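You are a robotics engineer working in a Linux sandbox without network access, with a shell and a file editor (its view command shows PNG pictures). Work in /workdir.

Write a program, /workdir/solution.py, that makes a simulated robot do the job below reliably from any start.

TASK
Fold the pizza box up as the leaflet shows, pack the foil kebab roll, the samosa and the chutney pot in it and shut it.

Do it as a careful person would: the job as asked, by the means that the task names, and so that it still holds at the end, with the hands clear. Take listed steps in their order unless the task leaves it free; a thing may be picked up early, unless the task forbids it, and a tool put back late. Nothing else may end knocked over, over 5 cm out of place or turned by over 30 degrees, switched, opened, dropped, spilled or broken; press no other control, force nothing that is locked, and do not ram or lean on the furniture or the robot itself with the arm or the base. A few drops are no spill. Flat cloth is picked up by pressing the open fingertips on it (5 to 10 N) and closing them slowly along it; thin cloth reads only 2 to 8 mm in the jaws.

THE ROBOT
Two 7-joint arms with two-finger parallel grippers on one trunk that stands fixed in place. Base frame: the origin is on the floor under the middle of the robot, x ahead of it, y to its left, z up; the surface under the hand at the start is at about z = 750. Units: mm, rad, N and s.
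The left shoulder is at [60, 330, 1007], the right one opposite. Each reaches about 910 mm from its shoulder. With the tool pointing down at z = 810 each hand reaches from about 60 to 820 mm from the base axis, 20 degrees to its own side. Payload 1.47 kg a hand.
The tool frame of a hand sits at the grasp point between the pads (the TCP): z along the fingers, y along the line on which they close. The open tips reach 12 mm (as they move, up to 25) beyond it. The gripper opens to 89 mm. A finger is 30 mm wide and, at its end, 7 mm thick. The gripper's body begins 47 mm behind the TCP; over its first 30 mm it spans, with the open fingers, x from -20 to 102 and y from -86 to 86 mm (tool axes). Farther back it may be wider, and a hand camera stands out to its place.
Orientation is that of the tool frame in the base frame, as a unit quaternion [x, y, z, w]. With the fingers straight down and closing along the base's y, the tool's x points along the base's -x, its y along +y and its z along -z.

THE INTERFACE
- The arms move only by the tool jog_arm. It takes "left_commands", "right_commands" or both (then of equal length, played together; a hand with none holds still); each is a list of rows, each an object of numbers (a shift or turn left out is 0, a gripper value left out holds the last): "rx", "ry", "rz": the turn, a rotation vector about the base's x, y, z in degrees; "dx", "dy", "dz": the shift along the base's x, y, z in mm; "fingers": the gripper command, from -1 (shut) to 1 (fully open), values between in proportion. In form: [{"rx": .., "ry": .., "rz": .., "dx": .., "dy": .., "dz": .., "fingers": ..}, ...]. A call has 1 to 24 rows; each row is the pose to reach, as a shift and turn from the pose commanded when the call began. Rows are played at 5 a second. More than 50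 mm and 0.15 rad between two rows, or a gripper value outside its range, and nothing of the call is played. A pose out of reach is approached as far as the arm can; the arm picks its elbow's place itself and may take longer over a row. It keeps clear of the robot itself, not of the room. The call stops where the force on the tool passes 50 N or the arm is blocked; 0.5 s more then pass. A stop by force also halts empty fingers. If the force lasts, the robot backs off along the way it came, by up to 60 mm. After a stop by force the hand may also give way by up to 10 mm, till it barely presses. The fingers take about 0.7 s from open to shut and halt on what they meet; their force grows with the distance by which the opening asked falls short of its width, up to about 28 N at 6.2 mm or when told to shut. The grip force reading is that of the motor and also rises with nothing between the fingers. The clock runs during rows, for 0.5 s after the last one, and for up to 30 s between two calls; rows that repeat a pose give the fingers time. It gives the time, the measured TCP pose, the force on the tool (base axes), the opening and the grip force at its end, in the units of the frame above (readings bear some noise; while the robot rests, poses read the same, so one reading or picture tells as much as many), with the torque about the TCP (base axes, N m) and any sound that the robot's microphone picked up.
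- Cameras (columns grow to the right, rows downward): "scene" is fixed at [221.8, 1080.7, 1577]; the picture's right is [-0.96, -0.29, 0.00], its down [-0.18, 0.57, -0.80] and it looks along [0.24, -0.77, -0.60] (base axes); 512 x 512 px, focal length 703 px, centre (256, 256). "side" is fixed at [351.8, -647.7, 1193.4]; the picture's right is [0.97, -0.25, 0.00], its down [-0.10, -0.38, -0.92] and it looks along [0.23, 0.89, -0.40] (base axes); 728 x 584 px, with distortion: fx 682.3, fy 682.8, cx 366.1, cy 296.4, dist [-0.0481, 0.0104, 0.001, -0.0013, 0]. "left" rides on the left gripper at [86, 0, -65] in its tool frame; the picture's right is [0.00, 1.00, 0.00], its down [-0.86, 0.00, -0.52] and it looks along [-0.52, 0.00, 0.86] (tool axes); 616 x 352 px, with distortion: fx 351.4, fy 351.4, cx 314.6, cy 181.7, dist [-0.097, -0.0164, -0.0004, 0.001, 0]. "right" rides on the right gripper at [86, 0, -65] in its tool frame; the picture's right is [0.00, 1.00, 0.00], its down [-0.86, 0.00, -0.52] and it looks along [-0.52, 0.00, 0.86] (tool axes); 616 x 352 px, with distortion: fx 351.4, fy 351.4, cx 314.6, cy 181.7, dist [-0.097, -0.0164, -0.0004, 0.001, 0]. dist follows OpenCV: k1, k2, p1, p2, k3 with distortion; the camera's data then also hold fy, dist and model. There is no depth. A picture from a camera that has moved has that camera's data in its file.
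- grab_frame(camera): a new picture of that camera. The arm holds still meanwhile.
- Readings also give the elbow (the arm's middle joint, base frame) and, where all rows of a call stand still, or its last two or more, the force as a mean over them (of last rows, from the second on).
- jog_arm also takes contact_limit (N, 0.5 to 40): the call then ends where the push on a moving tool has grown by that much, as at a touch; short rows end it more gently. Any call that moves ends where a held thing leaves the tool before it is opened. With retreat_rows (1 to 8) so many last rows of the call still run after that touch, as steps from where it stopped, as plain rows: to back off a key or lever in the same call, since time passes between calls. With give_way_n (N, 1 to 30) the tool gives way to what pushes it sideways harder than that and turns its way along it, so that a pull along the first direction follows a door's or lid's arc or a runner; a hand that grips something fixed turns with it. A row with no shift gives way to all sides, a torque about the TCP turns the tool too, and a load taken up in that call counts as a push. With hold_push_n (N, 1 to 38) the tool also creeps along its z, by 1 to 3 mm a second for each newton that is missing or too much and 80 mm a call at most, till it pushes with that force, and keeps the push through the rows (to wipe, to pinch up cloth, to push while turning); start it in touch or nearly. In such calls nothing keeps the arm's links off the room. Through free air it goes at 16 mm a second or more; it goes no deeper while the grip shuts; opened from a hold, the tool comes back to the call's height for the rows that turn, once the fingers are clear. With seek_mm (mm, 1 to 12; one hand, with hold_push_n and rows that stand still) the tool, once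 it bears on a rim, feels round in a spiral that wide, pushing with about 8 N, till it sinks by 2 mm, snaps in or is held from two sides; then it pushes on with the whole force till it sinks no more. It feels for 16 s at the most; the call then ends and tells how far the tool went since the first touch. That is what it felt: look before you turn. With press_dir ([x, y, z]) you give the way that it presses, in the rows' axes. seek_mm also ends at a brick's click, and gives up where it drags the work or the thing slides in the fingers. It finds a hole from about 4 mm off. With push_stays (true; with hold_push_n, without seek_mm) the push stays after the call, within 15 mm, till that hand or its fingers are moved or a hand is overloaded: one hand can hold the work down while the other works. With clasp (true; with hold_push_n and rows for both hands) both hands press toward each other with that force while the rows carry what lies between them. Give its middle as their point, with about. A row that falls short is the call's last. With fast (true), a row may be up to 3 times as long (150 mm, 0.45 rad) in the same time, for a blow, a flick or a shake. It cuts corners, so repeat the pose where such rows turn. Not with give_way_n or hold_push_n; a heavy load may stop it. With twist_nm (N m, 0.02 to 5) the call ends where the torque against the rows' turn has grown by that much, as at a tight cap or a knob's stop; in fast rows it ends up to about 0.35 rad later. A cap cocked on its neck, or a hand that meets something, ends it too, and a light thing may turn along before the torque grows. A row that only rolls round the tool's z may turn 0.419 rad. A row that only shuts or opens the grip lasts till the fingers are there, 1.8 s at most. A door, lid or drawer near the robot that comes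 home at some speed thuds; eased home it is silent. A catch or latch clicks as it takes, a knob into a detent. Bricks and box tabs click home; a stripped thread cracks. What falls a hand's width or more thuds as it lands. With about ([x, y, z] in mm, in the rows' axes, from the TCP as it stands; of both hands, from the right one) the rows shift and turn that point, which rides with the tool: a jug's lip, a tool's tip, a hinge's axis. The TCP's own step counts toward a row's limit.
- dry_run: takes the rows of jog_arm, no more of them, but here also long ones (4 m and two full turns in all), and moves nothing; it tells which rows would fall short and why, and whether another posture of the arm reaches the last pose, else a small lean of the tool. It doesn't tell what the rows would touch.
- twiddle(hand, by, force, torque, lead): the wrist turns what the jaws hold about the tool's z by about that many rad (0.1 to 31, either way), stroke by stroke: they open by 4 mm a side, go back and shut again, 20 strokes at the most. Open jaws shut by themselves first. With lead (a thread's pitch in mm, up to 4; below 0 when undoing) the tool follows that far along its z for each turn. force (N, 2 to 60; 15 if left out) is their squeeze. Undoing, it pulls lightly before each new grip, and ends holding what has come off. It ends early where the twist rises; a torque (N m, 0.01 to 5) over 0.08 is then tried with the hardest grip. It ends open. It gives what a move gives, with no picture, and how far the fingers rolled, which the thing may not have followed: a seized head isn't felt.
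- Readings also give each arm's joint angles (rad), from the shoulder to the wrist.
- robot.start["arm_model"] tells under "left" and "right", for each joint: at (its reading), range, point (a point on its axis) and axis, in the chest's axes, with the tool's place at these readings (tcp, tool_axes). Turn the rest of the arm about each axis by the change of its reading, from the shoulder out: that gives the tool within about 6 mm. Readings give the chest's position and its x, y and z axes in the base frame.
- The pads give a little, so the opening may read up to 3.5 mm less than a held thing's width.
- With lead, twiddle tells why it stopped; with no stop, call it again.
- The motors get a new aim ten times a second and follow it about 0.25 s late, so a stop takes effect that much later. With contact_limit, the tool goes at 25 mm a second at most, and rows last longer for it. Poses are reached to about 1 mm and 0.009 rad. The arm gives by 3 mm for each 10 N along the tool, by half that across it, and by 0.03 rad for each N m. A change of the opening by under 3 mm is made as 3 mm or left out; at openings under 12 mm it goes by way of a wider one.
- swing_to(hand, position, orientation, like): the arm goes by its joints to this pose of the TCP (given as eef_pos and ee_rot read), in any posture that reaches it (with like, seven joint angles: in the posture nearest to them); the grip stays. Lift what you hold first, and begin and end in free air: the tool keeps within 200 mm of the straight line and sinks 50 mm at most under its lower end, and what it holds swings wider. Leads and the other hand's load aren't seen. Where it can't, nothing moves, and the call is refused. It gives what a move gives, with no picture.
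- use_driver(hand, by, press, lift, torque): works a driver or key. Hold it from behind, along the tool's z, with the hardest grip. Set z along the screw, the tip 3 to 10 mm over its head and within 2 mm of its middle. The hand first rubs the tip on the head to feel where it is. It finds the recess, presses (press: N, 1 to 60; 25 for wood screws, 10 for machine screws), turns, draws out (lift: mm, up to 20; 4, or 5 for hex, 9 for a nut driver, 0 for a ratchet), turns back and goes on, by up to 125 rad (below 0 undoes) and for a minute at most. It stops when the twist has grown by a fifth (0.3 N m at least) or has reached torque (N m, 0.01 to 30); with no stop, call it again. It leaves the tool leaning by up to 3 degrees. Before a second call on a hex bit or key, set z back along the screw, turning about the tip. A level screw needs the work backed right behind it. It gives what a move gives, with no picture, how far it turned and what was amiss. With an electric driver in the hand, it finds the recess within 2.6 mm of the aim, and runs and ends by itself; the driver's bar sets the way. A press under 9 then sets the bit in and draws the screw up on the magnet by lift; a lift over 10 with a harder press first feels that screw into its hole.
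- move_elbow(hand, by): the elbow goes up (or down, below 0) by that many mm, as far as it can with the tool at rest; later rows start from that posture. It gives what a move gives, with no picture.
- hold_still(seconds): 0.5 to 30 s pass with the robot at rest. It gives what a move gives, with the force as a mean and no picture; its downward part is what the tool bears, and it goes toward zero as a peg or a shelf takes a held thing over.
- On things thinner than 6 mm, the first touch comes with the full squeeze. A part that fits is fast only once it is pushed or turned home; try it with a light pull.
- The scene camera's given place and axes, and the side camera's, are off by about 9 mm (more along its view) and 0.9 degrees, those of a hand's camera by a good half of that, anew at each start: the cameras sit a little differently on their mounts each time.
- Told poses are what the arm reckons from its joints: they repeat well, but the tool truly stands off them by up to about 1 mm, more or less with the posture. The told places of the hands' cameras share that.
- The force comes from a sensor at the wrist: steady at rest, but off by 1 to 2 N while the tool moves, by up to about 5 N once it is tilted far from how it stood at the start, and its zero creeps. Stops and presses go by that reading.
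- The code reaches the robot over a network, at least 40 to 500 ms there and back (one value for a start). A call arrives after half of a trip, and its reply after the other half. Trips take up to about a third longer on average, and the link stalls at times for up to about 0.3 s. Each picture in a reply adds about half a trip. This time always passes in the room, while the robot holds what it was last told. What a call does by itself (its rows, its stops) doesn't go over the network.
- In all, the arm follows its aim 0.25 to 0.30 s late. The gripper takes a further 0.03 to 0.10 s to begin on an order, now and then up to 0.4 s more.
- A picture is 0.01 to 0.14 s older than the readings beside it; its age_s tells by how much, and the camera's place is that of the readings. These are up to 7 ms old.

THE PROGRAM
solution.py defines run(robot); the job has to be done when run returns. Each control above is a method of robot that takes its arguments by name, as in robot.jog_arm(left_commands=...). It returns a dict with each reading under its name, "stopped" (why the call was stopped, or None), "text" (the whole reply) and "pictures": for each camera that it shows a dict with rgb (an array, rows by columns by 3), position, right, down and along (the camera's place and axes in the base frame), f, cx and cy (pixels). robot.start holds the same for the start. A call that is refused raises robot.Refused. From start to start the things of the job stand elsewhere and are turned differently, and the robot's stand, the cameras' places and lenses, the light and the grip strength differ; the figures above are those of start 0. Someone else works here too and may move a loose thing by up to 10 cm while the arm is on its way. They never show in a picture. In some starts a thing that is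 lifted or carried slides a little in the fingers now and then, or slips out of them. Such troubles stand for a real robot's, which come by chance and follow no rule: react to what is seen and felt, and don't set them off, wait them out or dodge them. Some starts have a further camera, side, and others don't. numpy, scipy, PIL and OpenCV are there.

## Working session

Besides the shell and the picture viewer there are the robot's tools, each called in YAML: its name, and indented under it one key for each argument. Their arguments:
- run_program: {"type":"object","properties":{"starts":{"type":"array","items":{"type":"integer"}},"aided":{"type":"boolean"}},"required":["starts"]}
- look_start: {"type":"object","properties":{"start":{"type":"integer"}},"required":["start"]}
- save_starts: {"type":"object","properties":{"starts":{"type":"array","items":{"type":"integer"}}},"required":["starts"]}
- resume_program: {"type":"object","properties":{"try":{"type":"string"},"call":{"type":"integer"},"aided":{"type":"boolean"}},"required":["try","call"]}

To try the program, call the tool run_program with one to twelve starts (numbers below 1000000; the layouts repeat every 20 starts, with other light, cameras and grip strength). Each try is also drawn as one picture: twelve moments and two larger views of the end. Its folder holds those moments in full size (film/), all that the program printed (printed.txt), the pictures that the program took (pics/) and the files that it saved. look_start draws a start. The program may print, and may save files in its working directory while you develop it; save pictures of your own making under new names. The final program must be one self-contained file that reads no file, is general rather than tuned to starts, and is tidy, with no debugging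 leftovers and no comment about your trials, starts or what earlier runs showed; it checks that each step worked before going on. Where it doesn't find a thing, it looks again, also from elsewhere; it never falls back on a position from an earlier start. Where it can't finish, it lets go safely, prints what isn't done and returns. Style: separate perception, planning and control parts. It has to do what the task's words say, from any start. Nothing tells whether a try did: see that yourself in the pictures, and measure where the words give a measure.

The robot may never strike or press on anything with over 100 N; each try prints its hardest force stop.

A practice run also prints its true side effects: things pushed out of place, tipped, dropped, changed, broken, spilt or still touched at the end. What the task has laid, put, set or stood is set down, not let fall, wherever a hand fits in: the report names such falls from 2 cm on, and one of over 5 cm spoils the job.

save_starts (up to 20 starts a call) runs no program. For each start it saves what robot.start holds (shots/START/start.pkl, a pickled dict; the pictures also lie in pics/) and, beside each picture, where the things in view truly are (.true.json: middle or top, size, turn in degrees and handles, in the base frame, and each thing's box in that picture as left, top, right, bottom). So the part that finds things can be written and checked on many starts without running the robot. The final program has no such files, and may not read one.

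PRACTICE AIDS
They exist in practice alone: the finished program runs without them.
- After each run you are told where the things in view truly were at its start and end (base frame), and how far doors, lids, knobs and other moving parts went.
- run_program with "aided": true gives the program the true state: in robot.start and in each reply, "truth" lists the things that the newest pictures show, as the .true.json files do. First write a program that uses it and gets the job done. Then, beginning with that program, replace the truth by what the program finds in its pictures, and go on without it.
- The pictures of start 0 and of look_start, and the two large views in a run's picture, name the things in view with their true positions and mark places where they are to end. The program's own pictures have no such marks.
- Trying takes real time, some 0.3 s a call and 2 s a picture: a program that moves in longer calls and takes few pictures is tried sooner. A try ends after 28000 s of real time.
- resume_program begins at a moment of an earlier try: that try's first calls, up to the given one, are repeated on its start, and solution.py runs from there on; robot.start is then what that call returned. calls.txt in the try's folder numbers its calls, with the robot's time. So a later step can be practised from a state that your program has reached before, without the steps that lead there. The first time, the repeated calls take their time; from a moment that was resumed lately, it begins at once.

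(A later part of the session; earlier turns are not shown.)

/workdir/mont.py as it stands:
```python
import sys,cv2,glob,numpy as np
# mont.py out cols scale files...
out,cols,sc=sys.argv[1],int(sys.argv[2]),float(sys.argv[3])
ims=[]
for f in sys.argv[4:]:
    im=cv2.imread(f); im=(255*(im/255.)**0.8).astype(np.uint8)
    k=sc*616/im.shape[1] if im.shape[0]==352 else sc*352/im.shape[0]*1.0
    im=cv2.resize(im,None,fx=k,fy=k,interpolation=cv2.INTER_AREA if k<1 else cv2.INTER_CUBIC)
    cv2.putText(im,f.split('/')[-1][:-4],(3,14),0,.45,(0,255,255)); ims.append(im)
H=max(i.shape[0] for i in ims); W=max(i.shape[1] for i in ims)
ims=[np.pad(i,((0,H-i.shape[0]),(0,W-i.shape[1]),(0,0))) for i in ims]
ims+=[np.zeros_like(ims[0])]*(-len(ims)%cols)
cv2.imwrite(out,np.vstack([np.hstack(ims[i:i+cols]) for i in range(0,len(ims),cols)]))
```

```bash
cd /workdir && sed -n 478,507p runs/111_start112/calls.txt | tr '\n' ';'; echo; ls runs/111_start112/pics | grep png | tail -32 | tr '\n' ' '; echo; awk '$1>455 && $1<560' runs/111_start117/calls.txt | tr '\n' ';' | sed 's/jog_arm/j/g; s/ s / /g'; echo;  ls runs/111_start117/pics | grep png | tail -44 | tr '\n' ' '
```

```text
478 884.7 s jog_arm;479 886.5 s jog_arm;480 886.7 s grab_frame;481 890.0 s jog_arm;482 891.7 s jog_arm;483 892.7 s jog_arm;484 893.6 s jog_arm;485 894.6 s jog_arm;486 895.6 s jog_arm;487 896.5 s jog_arm;488 897.7 s jog_arm;489 899.2 s jog_arm;490 900.6 s jog_arm;491 901.6 s jog_arm;492 902.9 s jog_arm;493 904.3 s swing_to;494 904.5 s grab_frame;495 908.0 s swing_to;496 908.2 s grab_frame;497 910.4 s jog_arm;498 910.6 s grab_frame;499 913.0 s jog_arm;500 915.8 s jog_arm;501 917.0 s jog_arm;502 918.3 s jog_arm;503 919.5 s jog_arm;504 920.7 s hold_still;505 922.2 s jog_arm;506 923.4 s jog_arm;507 924.9 s jog_arm;
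508_left.png 518_left.png 520_left.png 522_left.png 534_right.png 548_left.png 550_left.png 552_left.png 567_left.png 568_right.png 571_left.png 572_right.png 575_left.png 576_right.png 579_left.png 581_left.png 592_right.png 607_left.png 610_right.png 612_right.png 621_left.png 638_left.png 643_left.png 644_right.png 649_left.png 650_right.png 652_left.png 653_right.png 655_left.png 656_right.png 665_left.png 680_left.png 
456 786.8 j;457 787.8 j;458 789.3 j;459 790.3 j;460 790.4 grab_frame;461 793.0 swing_to;462 793.1 grab_frame;463 795.4 j;464 795.5 grab_frame;465 796.8 j;466 799.6 j;467 800.9 j;468 802.0 j;469 803.2 j;470 804.7 j;471 805.8 hold_still;472 806.8 j;473 808.1 j;474 811.1 swing_to;475 812.3 j;476 814.9 swing_to;477 820.1 swing_to;478 820.1 grab_frame;479 820.3 grab_frame;480 824.3 swing_to;481 828.8 swing_to;482 828.9 grab_frame;483 829.0 grab_frame;484 831.2 swing_to;485 833.3 swing_to;486 833.4 grab_frame;487 833.5 grab_frame;488 838.0 swing_to;489 841.6 swing_to;490 841.7 grab_frame;491 843.5 j;492 843.6 grab_frame;493 844.8 j;494 847.4 j;495 848.7 j;496 849.8 j;497 851.0 j;498 852.4 j;499 854.8 j;500 856.4 j;501 856.5 grab_frame;502 859.6 j;503 860.4 j;504 861.2 j;505 862.1 j;506 863.1 j;507 863.9 j;508 864.8 j;509 865.8 j;510 867.2 j;511 868.5 j;512 869.3 j;513 870.5 j;514 871.7 swing_to;515 871.8 grab_frame;516 874.7 swing_to;517 874.8 grab_frame;518 877.4 j;519 877.5 grab_frame;520 879.7 j;521 882.3 j;522 883.4 j;523 884.4 j;524 885.6 j;525 886.9 j;526 889.1 j;527 890.5 j;528 891.5 j;529 892.7 j;530 895.3 swing_to;531 896.6 j;532 899.3 swing_to;533 904.5 swing_to;534 904.5 grab_frame;535 904.7 grab_frame;536 907.9 swing_to;537 912.4 swing_to;538 912.5 grab_frame;539 912.6 grab_frame;540 914.8 swing_to;541 917.8 swing_to;542 917.8 grab_frame;543 918.0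 grab_frame;544 922.5 swing_to;545 924.2 swing_to;546 924.2 grab_frame;547 926.1 j;548 926.1 grab_frame;549 927.6 j;550 930.2 j;551 931.2 j;552 932.3 j;553 933.5 j;554 934.8 j;555 936.2 j;556 937.6 j;557 937.7 grab_frame;558 940.8 j;559 941.6 j;
483_left.png 497_left.png 501_left.png 511_left.png 513_left.png 515_left.png 530_left.png 531_right.png 534_left.png 535_right.png 538_left.png 539_right.png 543_left.png 545_left.png 554_right.png 568_left.png 570_left.png 572_left.png 588_left.png 589_right.png 592_left.png 593_right.png 596_left.png 597_right.png 600_left.png 602_left.png 612_right.png 627_left.png 630_right.png 632_right.png 641_left.png 658_left.png 660_left.png 670_left.png 675_left.png 676_right.png 682_left.png 683_right.png 685_left.png 686_right.png 688_left.png 689_right.png 697_left.png 712_left.png 
```

```bash
cd /workdir && P=runs/111_start112/pics; Q=runs/111_start117/pics; python3 mont.py /tmp/m.png 3 0.75 $P/552_left.png $P/579_left.png $P/581_left.png $Q/515_left.png $Q/543_left.png $Q/545_left.png $Q/572_left.png $Q/600_left.png $Q/602_left.png
```

```text
(no output)
```

View /tmp/m.png

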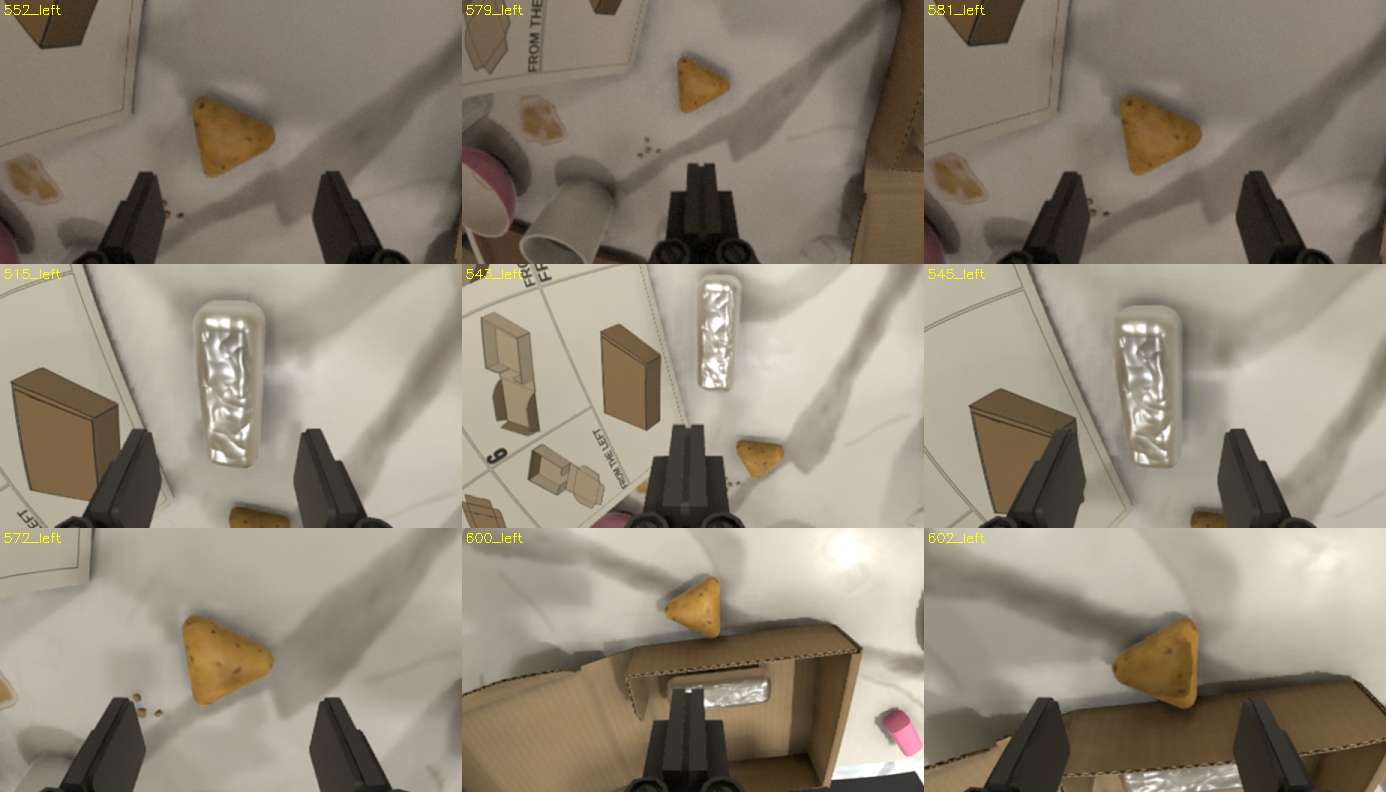

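```bash
cd /workdir
md5sum solution.py final_b.py
```

```text
407fa80ffc30df5762147a021e2a4b9f  solution.py
407fa80ffc30df5762147a021e2a4b9f  final_b.py
```

run_program:
  starts: [124,125,126,127,128,129,130,131,132,133,134,135]

```text
start 124: the program ran to its end; ended at 1070 s after 590 calls; force stops 0; side effects: none; picture: runs/112_start124/film.png
truly, at the start (base frame, mm): pizza box middle [477.0, 23.0, 751.0], turned 11.0 degrees; foil kebab roll middle [693.0, 51.0, 764.0], turned -76.0 degrees; pizza box inside top [477.0, 25.0, 753.0], turned 11.0 degrees; samosa middle [680.0, 164.0, 764.0], turned 103.0 degrees; chutney pot middle [665.0, -167.0, 764.0], turned 25.0 degrees; toothpick holder middle [379.0, -261.0, 764.0], turned -46.0 degrees; pizza box left front ear middle [384.0, -119.0, 751.0], turned to -0.0 degrees (shut 90.0, open 0.0); holder cap middle [354.0, -284.0, 764.0], turned -49.0 degrees; pizza box inner wall middle [511.0, -156.0, 751.0], turned to -0.0 degrees (shut 90.0, open 0.0); pizza box wall top middle [506.0, -127.0, 751.0], turned to -0.0 degrees (shut 90.0, open 0.0); pizza box front wall middle [500.0, -98.0, 751.0], turned to -0.0 degrees (shut 90.0, open 0.0); pizza box lid middle [433.0, 260.0, 751.0], turned to 0.0 degrees (shut 90.0, open 0.0); pizza box back wall middle [455.0, 144.0, 751.0], turned to 0.0 degrees (shut 90.0, open 0.0); peach saucer middle [545.0, -295.0, 761.0], turned -90.0 degrees; pizza box left lid wing middle [326.0, 244.0, 751.0], turned to 0.0 degrees (shut 90.0, open 0.0); pizza box left back ear middle [339.0, 122.0, 751.0], turned to 0.0 degrees (shut 90.0, open 0.0)
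truly, at the end (base frame, mm): pizza box middle [418.0, -49.0, 751.0], turned 9.0 degrees; foil kebab roll middle [452.0, -25.0, 767.0], turned -80.0 degrees; pizza box inside top [418.0, -48.0, 753.0], turned 9.0 degrees; samosa middle [376.0, -18.0, 767.0], turned -170.0 degrees; chutney pot middle [386.0, -80.0, 767.0], turned 6.0 degrees; holder cap middle [354.0, -284.0, 764.0], turned -49.0 degrees; toothpick holder middle [379.0, -261.0, 764.0], turned -46.0 degrees; pizza box wall top middle [432.0, -142.0, 804.0], turned to 93.6 degrees (shut 90.0, open 0.0); pizza box left front ear middle [370.0, -151.0, 778.0], turned to 89.6 degrees (shut 90.0, open 0.0); pizza box front wall middle [432.0, -145.0, 778.0], turned to 89.5 degrees (shut 90.0, open 0.0); pizza box inner wall middle [431.0, -138.0, 778.0], turned to 85.6 degrees (shut 90.0, open 0.0); pizza box lid flap middle [430.0, -131.0, 778.0], turned to 98.2 degrees (shut 90.0, open 0.0); curry plate middle [396.0, -417.0, 764.0], turned -50.0 degrees; jug lid middle [582.0, -502.0, 970.0], turned 28.0 degrees; pizza box left lid wing middle [331.0, -61.0, 781.0], turned to 88.0 degrees (shut 90.0, open 0.0); pizza box left side middle [327.0, -63.0, 778.0], turned to 89.9 degrees (shut 90.0, open 0.0)
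truly, parts that move: pizza box left front ear turns from 90 (shut) to 0 (open) degrees: -0 at the start, -73.5 to 151.5 on the way, 89.6 at the end; pizza box inner wall turns from 90 (shut) to 0 (open) degrees: -0 at the start, -0 to 109.6 on the way, 85.6 at the end; pizza box wall top turns from 90 (shut) to 0 (open) degrees: -0 at the start, -0 to 97.8 on the way, 93.6 at the end; pizza box front wall turns from 90 (shut) to 0 (open) degrees: -0 at the start, -0 to 90.5 on the way, 89.5 at the end; pizza box lid turns from 90 (shut) to 0 (open) degrees: 0 at the start, -1 to 91.1 on the way, 91.1 at the end; pizza box back wall turns from 90 (shut) to 0 (open) degrees: 0 at the start, -0.2 to 90.5 on the way, 90.5 at the end; pizza box left lid wing turns from 90 (shut) to 0 (open) degrees: 0 at the start, 0 to 95.5 on the way, 88 at the end; pizza box left back ear turns from 90 (shut) to 0 (open) degrees: 0 at the start, -73.5 to 153.2 on the way, 90 at the end
The box is packed and shut.

start 125: the program ran to its end; ended at 1009 s after 595 calls; force stops 0; side effects: none; picture: runs/112_start125/film.png
truly, at the start (base frame, mm): pizza box middle [582.0, 154.0, 751.0], turned 32.0 degrees; foil kebab roll middle [801.0, 7.0, 764.0], turned -83.0 degrees; pizza box inside top [581.0, 155.0, 753.0], turned 32.0 degrees; samosa middle [788.0, 146.0, 764.0], turned 152.0 degrees; chutney pot middle [665.0, -122.0, 764.0], turned -65.0 degrees; pizza box left back ear middle [416.0, 194.0, 751.0], turned to 0.0 degrees (shut 90.0, open 0.0); pizza box left lid wing middle [359.0, 303.0, 751.0], turned to 0.0 degrees (shut 90.0, open 0.0); pizza box back wall middle [516.0, 258.0, 751.0], turned to 0.0 degrees (shut 90.0, open 0.0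); pizza box left side middle [482.0, 91.0, 751.0], turned to 0.0 degrees (shut 90.0, open 0.0); toothpick holder middle [479.0, -211.0, 764.0], turned -46.0 degrees; holder cap middle [455.0, -234.0, 764.0], turned -49.0 degrees; pizza box lid middle [452.0, 358.0, 751.0], turned to 0.0 degrees (shut 90.0, open 0.0); pizza box left front ear middle [547.0, -13.0, 751.0], turned to -0.0 degrees (shut 90.0, open 0.0); pizza box right back ear middle [616.0, 321.0, 751.0], turned to 0.0 degrees (shut 90.0, open 0.0); pizza box lid flap middle [392.0, 454.0, 751.0], turned to 0.0 degrees (shut 90.0, open 0.0); pizza box right lid wing middle [542.0, 419.0, 751.0], turned to 0.0 degrees (shut 90.0, open 0.0)
truly, at the end (base frame, mm): pizza box middle [535.0, 96.0, 751.0], turned 23.0 degrees; foil kebab roll middle [569.0, 129.0, 767.0], turned -65.0 degrees; pizza box inside top [534.0, 98.0, 753.0], turned 23.0 degrees; samosa middle [490.0, 121.0, 767.0], turned -125.0 degrees; chutney pot middle [514.0, 63.0, 767.0], turned -102.0 degrees; holder cap middle [455.0, -234.0, 764.0], turned -49.0 degrees; toothpick holder middle [479.0, -211.0, 764.0], turned -46.0 degrees; pizza box left back ear middle [441.0, 158.0, 778.0], turned to 90.0 degrees (shut 90.0, open 0.0); curry plate middle [496.0, -367.0, 764.0], turned -50.0 degrees; pizza box back wall middle [497.0, 185.0, 778.0], turned to 90.5 degrees (shut 90.0, open 0.0); pizza box right back ear middle [556.0, 206.0, 778.0], turned to 90.0 degrees (shut 90.0, open 0.0); jug lid middle [682.0, -452.0, 970.0], turned 28.0 degrees; pizza box lid middle [533.0, 101.0, 802.0], turned to 91.1 degrees (shut 90.0, open 0.0); pizza box left lid wing middle [453.0, 64.0, 781.0], turned to 88.0 degrees (shut 90.0, open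 0.0); pizza box left side middle [450.0, 61.0, 778.0], turned to 89.9 degrees (shut 90.0, open 0.0); pizza box left front ear middle [513.0, -14.0, 778.0], turned to 89.6 degrees (shut 90.0, open 0.0)
truly, parts that move: pizza box left back ear turns from 90 (shut) to 0 (open) degrees: 0 at the start, -75.6 to 152.4 on the way, 90 at the end; pizza box left lid wing turns from 90 (shut) to 0 (open) degrees: 0 at the start, -1.2 to 94.5 on the way, 88 at the end; pizza box back wall turns from 90 (shut) to 0 (open) degrees: 0 at the start, -0.3 to 90.5 on the way, 90.5 at the end; pizza box left side turns from 90 (shut) to 0 (open) degrees: 0 at the start, 0 to 160.2 on the way, 89.9 at the end; pizza box lid turns from 90 (shut) to 0 (open) degrees: 0 at the start, -1.3 to 91.1 on the way, 91.1 at the end; pizza box left front ear turns from 90 (shut) to 0 (open) degrees: -0 at the start, -75.6 to 152.3 on the way, 89.6 at the end; pizza box right back ear turns from 90 (shut) to 0 (open) degrees: 0 at the start, -75.3 to 151 on the way, 90 at the end; pizza box lid flap turns from 90 (shut) to 0 (open) degrees: 0 at the start, 0 to 172 on the way, 99.4 at the end
The box is packed and shut.

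start 126: the program ran to its end; ended at 1070 s after 594 calls; force stops 0; side effects: none; picture: runs/112_start126/film.png
truly, at the start (base frame, mm): pizza box middle [527.0, 32.0, 751.0], turned 14.0 degrees; foil kebab roll middle [728.0, 12.0, 764.0], turned -98.0 degrees; pizza box inside top [527.0, 33.0, 753.0], turned 14.0 degrees; samosa middle [704.0, 226.0, 764.0], turned 115.0 degrees; chutney pot middle [712.0, -145.0, 764.0], turned -79.0 degrees; toothpick holder middle [429.0, -211.0, 764.0], turned -46.0 degrees; pizza box left front ear middle [441.0, -115.0, 751.0], turned to -0.0 degrees (shut 90.0, open 0.0); holder cap middle [404.0, -234.0, 764.0], turned -49.0 degrees; pizza box lid middle [471.0, 266.0, 751.0], turned to 0.0 degrees (shut 90.0, open 0.0); pizza box front wall middle [556.0, -88.0, 751.0], turned to -0.0 degrees (shut 90.0, open 0.0); pizza box wall top middle [563.0, -117.0, 751.0], turned to -0.0 degrees (shut 90.0, open 0.0); pizza box inner wall middle [570.0, -146.0, 751.0], turned to -0.0 degrees (shut 90.0, open 0.0); pizza box left lid wing middle [365.0, 244.0, 751.0], turned to 0.0 degrees (shut 90.0, open 0.0); pizza box left side middle [412.0, 4.0, 751.0], turned to 0.0 degrees (shut 90.0, open 0.0); pizza box lid flap middle [444.0, 376.0, 751.0], turned to 0.0 degrees (shut 90.0, open 0.0); pizza box back wall middle [498.0, 151.0, 751.0], turned to 0.0 degrees (shut 90.0, open 0.0)
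truly, at the end (base frame, mm): pizza box middle [471.0, 0.0, 751.0], turned 14.0 degrees; foil kebab roll middle [504.0, 29.0, 767.0], turned -76.0 degrees; pizza box inside top [471.0, 1.0, 753.0], turned 14.0 degrees; samosa middle [421.0, 40.0, 767.0], turned 42.0 degrees; chutney pot middle [443.0, -30.0, 767.0], turned -125.0 degrees; holder cap middle [404.0, -234.0, 764.0], turned -49.0 degrees; toothpick holder middle [429.0, -211.0, 764.0], turned -46.0 degrees; curry plate middle [446.0, -367.0, 764.0], turned -50.0 degrees; pizza box left front ear middle [433.0, -106.0, 778.0], turned to 89.6 degrees (shut 90.0, open 0.0); jug lid middle [632.0, -452.0, 970.0], turned 28.0 degrees; pizza box wall top middle [493.0, -91.0, 804.0], turned to 93.5 degrees (shut 90.0, open 0.0); pizza box front wall middle [494.0, -94.0, 778.0], turned to 89.5 degrees (shut 90.0, open 0.0); pizza box inner wall middle [492.0, -88.0, 778.0], turned to 85.7 degrees (shut 90.0, open 0.0); pizza box lid flap middle [491.0, -80.0, 776.0], turned to 99.7 degrees (shut 90.0, open 0.0); pizza box left side middle [382.0, -22.0, 778.0], turned to 89.9 degrees (shut 90.0, open 0.0); pizza box left lid wing middle [385.0, -19.0, 780.0], turned to 88.0 degrees (shut 90.0, open 0.0)
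truly, parts that move: pizza box left front ear turns from 90 (shut) to 0 (open) degrees: -0 at the start, -75.1 to 151.9 on the way, 89.6 at the end; pizza box lid turns from 90 (shut) to 0 (open) degrees: 0 at the start, -1.4 to 91.7 on the way, 91.7 at the end; pizza box front wall turns from 90 (shut) to 0 (open) degrees: -0 at the start, -0 to 90.6 on the way, 89.5 at the end; pizza box wall top turns from 90 (shut) to 0 (open) degrees: -0 at the start, -0 to 97.5 on the way, 93.5 at the end; pizza box inner wall turns from 90 (shut) to 0 (open) degrees: -0 at the start, -0 to 108.9 on the way, 85.7 at the end; pizza box left lid wing turns from 90 (shut) to 0 (open) degrees: 0 at the start, 0 to 93.6 on the way, 88 at the end; pizza box left side turns from 90 (shut) to 0 (open) degrees: 0 at the start, 0 to 160 on the way, 89.9 at the end; pizza box lid flap turns from 90 (shut) to 0 (open) degrees: 0 at the start, 0 to 171.3 on the way, 99.7 at the end
The box is packed and shut.

start 127: the program ran to its end; ended at 1065 s after 595 calls; force stops 0; side effects: none; picture: runs/112_start127/film.png
truly, at the start (base frame, mm): pizza box middle [552.0, -64.0, 751.0], turned 18.0 degrees; foil kebab roll middle [738.0, -29.0, 764.0], turned -84.0 degrees; pizza box inside top [551.0, -62.0, 753.0], turned 18.0 degrees; samosa middle [740.0, 75.0, 764.0], turned 151.0 degrees; chutney pot middle [747.0, -170.0, 764.0], turned -68.0 degrees; toothpick holder middle [429.0, -311.0, 764.0], turned -46.0 degrees; holder cap middle [404.0, -334.0, 764.0], turned -49.0 degrees; pizza box left front ear middle [476.0, -217.0, 751.0], turned to -0.0 degrees (shut 90.0, open 0.0); peach saucer middle [595.0, -345.0, 761.0], turned -90.0 degrees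; pizza box inner wall middle [607.0, -238.0, 751.0], turned to -0.0 degrees (shut 90.0, open 0.0); pizza box wall top middle [598.0, -210.0, 751.0], turned to -0.0 degrees (shut 90.0, open 0.0); pizza box front wall middle [589.0, -181.0, 751.0], turned to -0.0 degrees (shut 90.0, open 0.0); curry plate middle [446.0, -467.0, 764.0], turned -50.0 degrees; pizza box left side middle [439.0, -100.0, 751.0], turned to 0.0 degrees (shut 90.0, open 0.0); jug lid middle [632.0, -552.0, 970.0], turned 28.0 degrees; pizza box left lid wing middle [374.0, 136.0, 751.0], turned to 0.0 degrees (shut 90.0, open 0.0)
truly, at the end (base frame, mm): pizza box middle [472.0, 0.0, 751.0], turned 13.0 degrees; foil kebab roll middle [505.0, 27.0, 767.0], turned -77.0 degrees; pizza box inside top [471.0, 2.0, 753.0], turned 13.0 degrees; samosa middle [434.0, 34.0, 767.0], turned -139.0 degrees; chutney pot middle [441.0, -30.0, 767.0], turned -176.0 degrees; holder cap middle [404.0, -334.0, 764.0], turned -49.0 degrees; toothpick holder middle [429.0, -311.0, 764.0], turned -46.0 degrees; pizza box left front ear middle [432.0, -104.0, 778.0], turned to 89.6 degrees (shut 90.0, open 0.0); pizza box wall top middle [492.0, -91.0, 804.0], turned to 93.5 degrees (shut 90.0, open 0.0); pizza box front wall middle [493.0, -94.0, 778.0], turned to 89.5 degrees (shut 90.0, open 0.0); pizza box inner wall middle [492.0, -87.0, 778.0], turned to 85.7 degrees (shut 90.0, open 0.0); curry plate middle [446.0, -467.0, 764.0], turned -50.0 degrees; pizza box lid flap middle [490.0, -80.0, 776.0], turned to 99.0 degrees (shut 90.0, open 0.0); pizza box left side middle [382.0, -20.0, 778.0], turned to 89.9 degrees (shut 90.0, open 0.0); pizza box left lid wing middle [386.0, -17.0, 780.0], turned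 to 88.0 degrees (shut 90.0, open 0.0); pizza box left back ear middle [390.0, 78.0, 778.0], turned to 90.0 degrees (shut 90.0, open 0.0)
truly, parts that move: pizza box left front ear turns from 90 (shut) to 0 (open) degrees: -0 at the start, -72.3 to 151.7 on the way, 89.6 at the end; pizza box inner wall turns from 90 (shut) to 0 (open) degrees: -0 at the start, -0 to 108.8 on the way, 85.7 at the end; pizza box wall top turns from 90 (shut) to 0 (open) degrees: -0 at the start, -0 to 97.9 on the way, 93.5 at the end; pizza box front wall turns from 90 (shut) to 0 (open) degrees: -0 at the start, -0 to 90.6 on the way, 89.5 at the end; pizza box left side turns from 90 (shut) to 0 (open) degrees: 0 at the start, 0 to 159.1 on the way, 89.9 at the end; pizza box left lid wing turns from 90 (shut) to 0 (open) degrees: 0 at the start, 0 to 94.5 on the way, 88 at the end; pizza box lid flap turns from 90 (shut) to 0 (open) degrees: 0 at the start, 0 to 169.9 on the way, 99 at the end; pizza box lid turns from 90 (shut) to 0 (open) degrees: 0 at the start, -1.4 to 91.7 on the way, 91.7 at the end
The box is packed and shut.

start 128: the program ran to its end; ended at 1044 s after 616 calls; force stops 0; side effects: none; picture: runs/112_start128/film.png
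truly, at the start (base frame, mm): pizza box middle [491.0, -8.0, 751.0], turned -5.0 degrees; foil kebab roll middle [718.0, 53.0, 764.0], turned -102.0 degrees; pizza box inside top [492.0, -6.0, 753.0], turned -5.0 degrees; samosa middle [730.0, 182.0, 764.0], turned -40.0 degrees; chutney pot middle [715.0, -194.0, 764.0], turned 100.0 degrees; toothpick holder middle [429.0, -261.0, 764.0], turned -46.0 degrees; pizza box inner wall middle [476.0, -190.0, 751.0], turned to -0.0 degrees (shut 90.0, open 0.0); pizza box wall top middle [478.0, -161.0, 751.0], turned to -0.0 degrees (shut 90.0, open 0.0); holder cap middle [404.0, -284.0, 764.0], turned -49.0 degrees; pizza box front wall middle [481.0, -131.0, 751.0], turned to -0.0 degrees (shut 90.0, open 0.0); pizza box left front ear middle [363.0, -120.0, 751.0], turned to -0.0 degrees (shut 90.0, open 0.0); pizza box left back ear middle [384.0, 124.0, 751.0], turned to 0.0 degrees (shut 90.0, open 0.0); pizza box left lid wing middle [405.0, 245.0, 751.0], turned to 0.0 degrees (shut 90.0, open 0.0); pizza box right front ear middle [599.0, -140.0, 751.0], turned to -0.0 degrees (shut 90.0, open 0.0); pizza box left side middle [374.0, 2.0, 751.0], turned to 0.0 degrees (shut 90.0, open 0.0); pizza box back wall middle [502.0, 115.0, 751.0], turned to 0.0 degrees (shut 90.0, open 0.0)
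truly, at the end (base frame, mm): pizza box middle [482.0, 35.0, 751.0], turned 21.0 degrees; foil kebab roll middle [510.0, 69.0, 767.0], turned -68.0 degrees; pizza box inside top [482.0, 36.0, 753.0], turned 21.0 degrees; samosa middle [440.0, 65.0, 767.0], turned -69.0 degrees; chutney pot middle [458.0, -1.0, 767.0], turned 61.0 degrees; holder cap middle [404.0, -284.0, 764.0], turned -49.0 degrees; toothpick holder middle [429.0, -261.0, 764.0], turned -46.0 degrees; curry plate middle [446.0, -417.0, 764.0], turned -50.0 degrees; pizza box left front ear middle [458.0, -75.0, 778.0], turned to 89.6 degrees (shut 90.0, open 0.0); pizza box back wall middle [448.0, 125.0, 778.0], turned to 90.4 degrees (shut 90.0, open 0.0); pizza box left back ear middle [391.0, 99.0, 778.0], turned to 90.0 degrees (shut 90.0, open 0.0); jug lid middle [632.0, -502.0, 970.0], turned 28.0 degrees; pizza box right back ear middle [507.0, 144.0, 778.0], turned to 90.0 degrees (shut 90.0, open 0.0); pizza box wall top middle [516.0, -53.0, 804.0], turned to 93.5 degrees (shut 90.0, open 0.0); pizza box left side middle [397.0, 2.0, 778.0], turned to 89.9 degrees (shut 90.0, open 0.0); pizza box left lid wing middle [400.0, 5.0, 781.0], turned to 88.0 degrees (shut 90.0, open 0.0)
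truly, parts that move: pizza box inner wall turns from 90 (shut) to 0 (open) degrees: -0 at the start, -0 to 109.3 on the way, 85.8 at the end; pizza box wall top turns from 90 (shut) to 0 (open) degrees: -0 at the start, -0 to 97.8 on the way, 93.5 at the end; pizza box front wall turns from 90 (shut) to 0 (open) degrees: -0 at the start, -0.1 to 90.6 on the way, 89.5 at the end; pizza box left front ear turns from 90 (shut) to 0 (open) degrees: -0 at the start, -75.8 to 152.4 on the way, 89.6 at the end; pizza box left back ear turns from 90 (shut) to 0 (open) degrees: 0 at the start, -75.7 to 151.6 on the way, 90 at the end; pizza box left lid wing turns from 90 (shut) to 0 (open) degrees: 0 at the start, 0 to 94.8 on the way, 88 at the end; pizza box right front ear turns from 90 (shut) to 0 (open) degrees: -0 at the start, -76.7 to 152.3 on the way, 89.6 at the end; pizza box left side turns from 90 (shut) to 0 (open) degrees: 0 at the start, 0 to 160.2 on the way, 89.9 at the end
Setback in the step 'pack the foil kebab roll': stopped in row 8 (left hand): the force on the tool changed by as much as was asked; the commanded pose now lies on the row's line, as far along as the tool got
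The box is packed and shut.

start 129: the program ran to its end; ended at 1138 s after 594 calls; force stops 0; side effects: none; picture: runs/112_start129/film.png
truly, at the start (base frame, mm): pizza box middle [553.0, 40.0, 751.0], turned 32.0 degrees; foil kebab roll middle [770.0, 19.0, 764.0], turned -73.0 degrees; pizza box inside top [552.0, 41.0, 753.0], turned 32.0 degrees; samosa middle [772.0, 133.0, 764.0], turned 25.0 degrees; chutney pot middle [761.0, -175.0, 764.0], turned -90.0 degrees; pizza box back wall middle [488.0, 145.0, 751.0], turned to 0.0 degrees (shut 90.0, open 0.0); pizza box lid middle [426.0, 245.0, 751.0], turned to 0.0 degrees (shut 90.0, open 0.0); pizza box left lid wing middle [332.0, 192.0, 751.0], turned to 0.0 degrees (shut 90.0, open 0.0); pizza box left back ear middle [388.0, 82.0, 751.0], turned to 0.0 degrees (shut 90.0, open 0.0); pizza box right lid wing middle [516.0, 305.0, 751.0], turned to 0.0 degrees (shut 90.0, open 0.0); pizza box right back ear middle [589.0, 206.0, 751.0], turned to 0.0 degrees (shut 90.0, open 0.0); toothpick holder middle [479.0, -311.0, 764.0], turned -46.0 degrees; holder cap middle [454.0, -334.0, 764.0], turned -49.0 degrees; pizza box lid flap middle [367.0, 342.0, 751.0], turned to 0.0 degrees (shut 90.0, open 0.0); pizza box left front ear middle [516.0, -126.0, 751.0], turned to -0.0 degrees (shut 90.0, open 0.0); pizza box left side middle [452.0, -22.0, 751.0], turned to 0.0 degrees (shut 90.0, open 0.0)
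truly, at the end (base frame, mm): pizza box middle [530.0, 100.0, 751.0], turned 21.0 degrees; foil kebab roll middle [557.0, 132.0, 767.0], turned -68.0 degrees; pizza box inside top [529.0, 101.0, 753.0], turned 21.0 degrees; samosa middle [475.0, 127.0, 767.0], turned 111.0 degrees; chutney pot middle [506.0, 63.0, 767.0], turned 170.0 degrees; holder cap middle [454.0, -334.0, 764.0], turned -49.0 degrees; toothpick holder middle [479.0, -311.0, 764.0], turned -46.0 degrees; pizza box left back ear middle [439.0, 164.0, 778.0], turned to 90.0 degrees (shut 90.0, open 0.0); pizza box back wall middle [496.0, 190.0, 778.0], turned to 90.5 degrees (shut 90.0, open 0.0); pizza box right back ear middle [555.0, 209.0, 778.0], turned to 90.0 degrees (shut 90.0, open 0.0); curry plate middle [496.0, -467.0, 764.0], turned -50.0 degrees; pizza box lid middle [528.0, 104.0, 802.0], turned to 91.3 degrees (shut 90.0, open 0.0); pizza box left lid wing middle [448.0, 70.0, 781.0], turned to 88.0 degrees (shut 90.0, open 0.0); pizza box left side middle [445.0, 67.0, 778.0], turned to 89.9 degrees (shut 90.0, open 0.0); pizza box left front ear middle [505.0, -10.0, 778.0], turned to 89.6 degrees (shut 90.0, open 0.0)
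truly, parts that move: pizza box back wall turns from 90 (shut) to 0 (open) degrees: 0 at the start, -0.2 to 90.5 on the way, 90.5 at the end; pizza box lid turns from 90 (shut) to 0 (open) degrees: 0 at the start, -1.3 to 91.3 on the way, 91.3 at the end; pizza box left lid wing turns from 90 (shut) to 0 (open) degrees: 0 at the start, -0.4 to 93.9 on the way, 88 at the end; pizza box left back ear turns from 90 (shut) to 0 (open) degrees: 0 at the start, -72.5 to 156.3 on the way, 90 at the end; pizza box right lid wing turns from 90 (shut) to 0 (open) degrees: 0 at the start, 0 to 96.4 on the way, 88 at the end; pizza box right back ear turns from 90 (shut) to 0 (open) degrees: 0 at the start, -76.1 to 152.1 on the way, 90 at the end; pizza box lid flap turns from 90 (shut) to 0 (open) degrees: 0 at the start, 0 to 172 on the way, 100.5 at the end; pizza box left front ear turns from 90 (shut) to 0 (open) degrees: -0 at the start, -72.5 to 151.7 on the way, 89.6 at the end
The box is packed and shut.

start 130: the program ran to its end; ended at 1155 s after 693 calls; force stops 0; side effects: none; picture: runs/112_start130/film.png
truly, at the start (base frame, mm): pizza box middle [530.0, 84.0, 751.0], turned 1.0 degrees; foil kebab roll middle [787.0, 88.0, 764.0], turned -109.0 degrees; pizza box inside top [530.0, 86.0, 753.0], turned 1.0 degrees; samosa middle [753.0, 244.0, 764.0], turned 109.0 degrees; chutney pot middle [777.0, -84.0, 764.0], turned -47.0 degrees; pizza box left front ear middle [415.0, -41.0, 751.0], turned to -0.0 degrees (shut 90.0, open 0.0); pizza box left lid wing middle [418.0, 327.0, 751.0], turned to 0.0 degrees (shut 90.0, open 0.0); pizza box left back ear middle [410.0, 204.0, 751.0], turned to 0.0 degrees (shut 90.0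, open 0.0); toothpick holder middle [479.0, -211.0, 764.0], turned -46.0 degrees; holder cap middle [454.0, -234.0, 764.0], turned -49.0 degrees; pizza box inner wall middle [534.0, -98.0, 751.0], turned to -0.0 degrees (shut 90.0, open 0.0); pizza box wall top middle [533.0, -69.0, 751.0], turned to -0.0 degrees (shut 90.0, open 0.0); pizza box front wall middle [533.0, -39.0, 751.0], turned to -0.0 degrees (shut 90.0, open 0.0); pizza box left side middle [412.0, 82.0, 751.0], turned to 0.0 degrees (shut 90.0, open 0.0); pizza box lid middle [526.0, 325.0, 751.0], turned to 0.0 degrees (shut 90.0, open 0.0); pizza box back wall middle [528.0, 207.0, 751.0], turned to 0.0 degrees (shut 90.0, open 0.0)
truly, at the end (base frame, mm): pizza box middle [522.0, 74.0, 751.0], turned 13.0 degrees; foil kebab roll middle [558.0, 107.0, 767.0], turned -78.0 degrees; pizza box inside top [521.0, 76.0, 753.0], turned 13.0 degrees; samosa middle [475.0, 105.0, 767.0], turned 164.0 degrees; chutney pot middle [492.0, 44.0, 767.0], turned -63.0 degrees; holder cap middle [454.0, -234.0, 764.0], turned -49.0 degrees; toothpick holder middle [479.0, -211.0, 764.0], turned -46.0 degrees; pizza box left back ear middle [440.0, 151.0, 778.0], turned to 90.0 degrees (shut 90.0, open 0.0); curry plate middle [496.0, -367.0, 764.0], turned -50.0 degrees; pizza box back wall middle [500.0, 168.0, 778.0], turned to 90.5 degrees (shut 90.0, open 0.0); jug lid middle [682.0, -452.0, 970.0], turned 28.0 degrees; pizza box right back ear middle [561.0, 180.0, 778.0], turned to 90.0 degrees (shut 90.0, open 0.0); pizza box left front ear middle [483.0, -31.0, 778.0], turned to 89.6 degrees (shut 90.0, open 0.0); pizza box left lid wing middle [436.0, 56.0, 781.0], turned to 88.0 degrees (shut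 90.0, open 0.0); pizza box lid middle [521.0, 79.0, 802.0], turned to 90.9 degrees (shut 90.0, open 0.0); pizza box left side middle [433.0, 53.0, 778.0], turned to 89.8 degrees (shut 90.0, open 0.0)
truly, parts that move: pizza box left front ear turns from 90 (shut) to 0 (open) degrees: -0 at the start, -74.4 to 152.6 on the way, 89.6 at the end; pizza box left lid wing turns from 90 (shut) to 0 (open) degrees: 0 at the start, -2.8 to 94.1 on the way, 88 at the end; pizza box left back ear turns from 90 (shut) to 0 (open) degrees: 0 at the start, -74.3 to 151.3 on the way, 90 at the end; pizza box inner wall turns from 90 (shut) to 0 (open) degrees: -0 at the start, -0 to 108.6 on the way, 85.7 at the end; pizza box wall top turns from 90 (shut) to 0 (open) degrees: -0 at the start, -0 to 97.8 on the way, 93.5 at the end; pizza box front wall turns from 90 (shut) to 0 (open) degrees: -0 at the start, -0.1 to 90.6 on the way, 89.5 at the end; pizza box left side turns from 90 (shut) to 0 (open) degrees: 0 at the start, 0 to 159.8 on the way, 89.8 at the end; pizza box lid turns from 90 (shut) to 0 (open) degrees: 0 at the start, -1.1 to 90.9 on the way, 90.9 at the end
Setback in the step 'fold the lid's left wing up': the finger slipped off the flap's end
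Setback in the step 'fold the lid's left wing up': the finger slipped off the flap's end
The box is packed and shut.

start 131: the program ran to its end; ended at 1132 s after 601 calls; force stops 0; side effects: none; picture: runs/112_start131/film.png
truly, at the start (base frame, mm): pizza box middle [419.0, 198.0, 751.0], turned 11.0 degrees; foil kebab roll middle [636.0, 44.0, 764.0], turned 90.0 degrees; pizza box inside top [419.0, 200.0, 753.0], turned 11.0 degrees; samosa middle [635.0, 177.0, 764.0], turned -11.0 degrees; chutney pot middle [596.0, -63.0, 764.0], turned -40.0 degrees; pizza box inner wall middle [456.0, 19.0, 751.0], turned to -0.0 degrees (shut 90.0, open 0.0); pizza box wall top middle [450.0, 48.0, 751.0], turned to -0.0 degrees (shut 90.0, open 0.0); peach saucer middle [495.0, -195.0, 761.0], turned -90.0 degrees; toothpick holder middle [329.0, -161.0, 764.0], turned -46.0 degrees; pizza box front wall middle [444.0, 77.0, 751.0], turned to -0.0 degrees (shut 90.0, open 0.0); pizza box left front ear middle [328.0, 55.0, 751.0], turned to -0.0 degrees (shut 90.0, open 0.0); holder cap middle [305.0, -184.0, 764.0], turned -49.0 degrees; pizza box back wall middle [395.0, 319.0, 751.0], turned to 0.0 degrees (shut 90.0, open 0.0); pizza box right front ear middle [559.0, 101.0, 751.0], turned to -0.0 degrees (shut 90.0, open 0.0); pizza box lid middle [372.0, 435.0, 751.0], turned to 0.0 degrees (shut 90.0, open 0.0); pizza box right back ear middle [511.0, 342.0, 751.0], turned to 0.0 degrees (shut 90.0, open 0.0)
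truly, at the end (base frame, mm): pizza box middle [429.0, -3.0, 751.0], turned 27.0 degrees; foil kebab roll middle [457.0, 30.0, 767.0], turned 117.0 degrees; pizza box inside top [428.0, -1.0, 753.0], turned 27.0 degrees; samosa middle [378.0, 29.0, 767.0], turned -3.0 degrees; chutney pot middle [410.0, -36.0, 767.0], turned -105.0 degrees; jug lid middle [532.0, -402.0, 970.0], turned 28.0 degrees; curry plate middle [346.0, -317.0, 764.0], turned -50.0 degrees; water jug middle [510.0, -414.0, 859.0], turned 28.0 degrees; holder cap middle [305.0, -184.0, 764.0], turned -49.0 degrees; toothpick holder middle [329.0, -161.0, 764.0], turned -46.0 degrees; pizza box left front ear middle [415.0, -114.0, 778.0], turned to 89.6 degrees (shut 90.0, open 0.0); pizza box wall top middle [471.0, -86.0, 804.0], turned to 93.5 degrees (shut 90.0, open 0.0); peach saucer middle [495.0, -195.0, 761.0], turned -90.0 degrees; pizza box left side middle [347.0, -44.0, 778.0], turned to 89.9 degrees (shut 90.0, open 0.0); pizza box left lid wing middle [350.0, -41.0, 780.0], turned to 88.0 degrees (shut 90.0, open 0.0); pizza box front wall middle [472.0, -89.0, 778.0], turned to 89.5 degrees (shut 90.0, open 0.0)
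truly, parts that move: pizza box inner wall turns from 90 (shut) to 0 (open) degrees: -0 at the start, -0 to 109.4 on the way, 85.7 at the end; pizza box wall top turns from 90 (shut) to 0 (open) degrees: -0 at the start, -0 to 98 on the way, 93.5 at the end; pizza box front wall turns from 90 (shut) to 0 (open) degrees: -0 at the start, -0.1 to 90.6 on the way, 89.5 at the end; pizza box left front ear turns from 90 (shut) to 0 (open) degrees: -0 at the start, -74 to 152.4 on the way, 89.6 at the end; pizza box back wall turns from 90 (shut) to 0 (open) degrees: 0 at the start, -0.4 to 90.5 on the way, 90.4 at the end; pizza box right front ear turns from 90 (shut) to 0 (open) degrees: -0 at the start, -76.4 to 149.5 on the way, 89.6 at the end; pizza box lid turns from 90 (shut) to 0 (open) degrees: 0 at the start, -1.3 to 91.8 on the way, 91.8 at the end; pizza box right back ear turns from 90 (shut) to 0 (open) degrees: 0 at the start, -76.3 to 151.5 on the way, 90 at the end
The box is packed and shut.

start 132: the program ran to its end; ended at 1089 s after 588 calls; force stops 0; side effects: none; picture: runs/112_start132/film.png
truly, at the start (base frame, mm): pizza box middle [559.0, 16.0, 751.0], turned 20.0 degrees; foil kebab roll middle [753.0, 15.0, 764.0], turned -86.0 degrees; pizza box inside top [558.0, 17.0, 753.0], turned 20.0 degrees; samosa middle [733.0, 162.0, 764.0], turned -9.0 degrees; chutney pot middle [727.0, -178.0, 764.0], turned -25.0 degrees; pizza box left lid wing middle [372.0, 207.0, 751.0], turned to 0.0 degrees (shut 90.0, open 0.0); pizza box lid middle [475.0, 242.0, 751.0], turned to 0.0 degrees (shut 90.0, open 0.0); pizza box lid flap middle [435.0, 348.0, 751.0], turned to 0.0 degrees (shut 90.0, open 0.0);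 pizza box left back ear middle [405.0, 89.0, 751.0], turned to 0.0 degrees (shut 90.0, open 0.0); pizza box back wall middle [516.0, 131.0, 751.0], turned to 0.0 degrees (shut 90.0, open 0.0); pizza box right lid wing middle [574.0, 283.0, 751.0], turned to 0.0 degrees (shut 90.0, open 0.0); toothpick holder middle [429.0, -261.0, 764.0], turned -46.0 degrees; pizza box left front ear middle [491.0, -140.0, 751.0], turned to -0.0 degrees (shut 90.0, open 0.0); pizza box left side middle [448.0, -26.0, 751.0], turned to 0.0 degrees (shut 90.0, open 0.0); holder cap middle [404.0, -284.0, 764.0], turned -49.0 degrees; pizza box right back ear middle [627.0, 172.0, 751.0], turned to 0.0 degrees (shut 90.0, open 0.0)
truly, at the end (base frame, mm): pizza box middle [469.0, 0.0, 751.0], turned 14.0 degrees; foil kebab roll middle [503.0, 28.0, 767.0], turned -75.0 degrees; pizza box inside top [469.0, 1.0, 753.0], turned 14.0 degrees; samosa middle [425.0, 42.0, 767.0], turned -15.0 degrees; chutney pot middle [437.0, -35.0, 767.0], turned -102.0 degrees; holder cap middle [404.0, -284.0, 764.0], turned -49.0 degrees; toothpick holder middle [429.0, -261.0, 764.0], turned -46.0 degrees; pizza box left front ear middle [432.0, -106.0, 778.0], turned to 89.6 degrees (shut 90.0, open 0.0); pizza box wall top middle [493.0, -91.0, 804.0], turned to 93.6 degrees (shut 90.0, open 0.0); curry plate middle [446.0, -417.0, 764.0], turned -50.0 degrees; pizza box front wall middle [493.0, -94.0, 778.0], turned to 89.5 degrees (shut 90.0, open 0.0); pizza box inner wall middle [492.0, -87.0, 778.0], turned to 85.7 degrees (shut 90.0, open 0.0); pizza box lid flap middle [490.0, -80.0, 776.0], turned to 99.2 degrees (shut 90.0, open 0.0); pizza box left side middle [380.0, -23.0, 778.0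], turned to 89.9 degrees (shut 90.0, open 0.0); jug lid middle [632.0, -502.0, 970.0], turned 28.0 degrees; pizza box left lid wing middle [384.0, -20.0, 780.0], turned to 88.0 degrees (shut 90.0, open 0.0)
truly, parts that move: pizza box left lid wing turns from 90 (shut) to 0 (open) degrees: 0 at the start, -0.1 to 94.1 on the way, 88 at the end; pizza box lid turns from 90 (shut) to 0 (open) degrees: 0 at the start, -1.1 to 91.6 on the way, 91.6 at the end; pizza box lid flap turns from 90 (shut) to 0 (open) degrees: 0 at the start, 0 to 169.8 on the way, 99.2 at the end; pizza box left back ear turns from 90 (shut) to 0 (open) degrees: 0 at the start, -74.4 to 152.4 on the way, 90 at the end; pizza box back wall turns from 90 (shut) to 0 (open) degrees: 0 at the start, -0.2 to 90.5 on the way, 90.5 at the end; pizza box right lid wing turns from 90 (shut) to 0 (open) degrees: 0 at the start, 0 to 98.6 on the way, 88 at the end; pizza box left front ear turns from 90 (shut) to 0 (open) degrees: -0 at the start, -74.4 to 155.8 on the way, 89.6 at the end; pizza box left side turns from 90 (shut) to 0 (open) degrees: 0 at the start, 0 to 159.8 on the way, 89.9 at the end
The box is packed and shut.

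start 133: the program ran to its end; ended at 1159 s after 636 calls; force stops 0; side effects: none; picture: runs/112_start133/film.png
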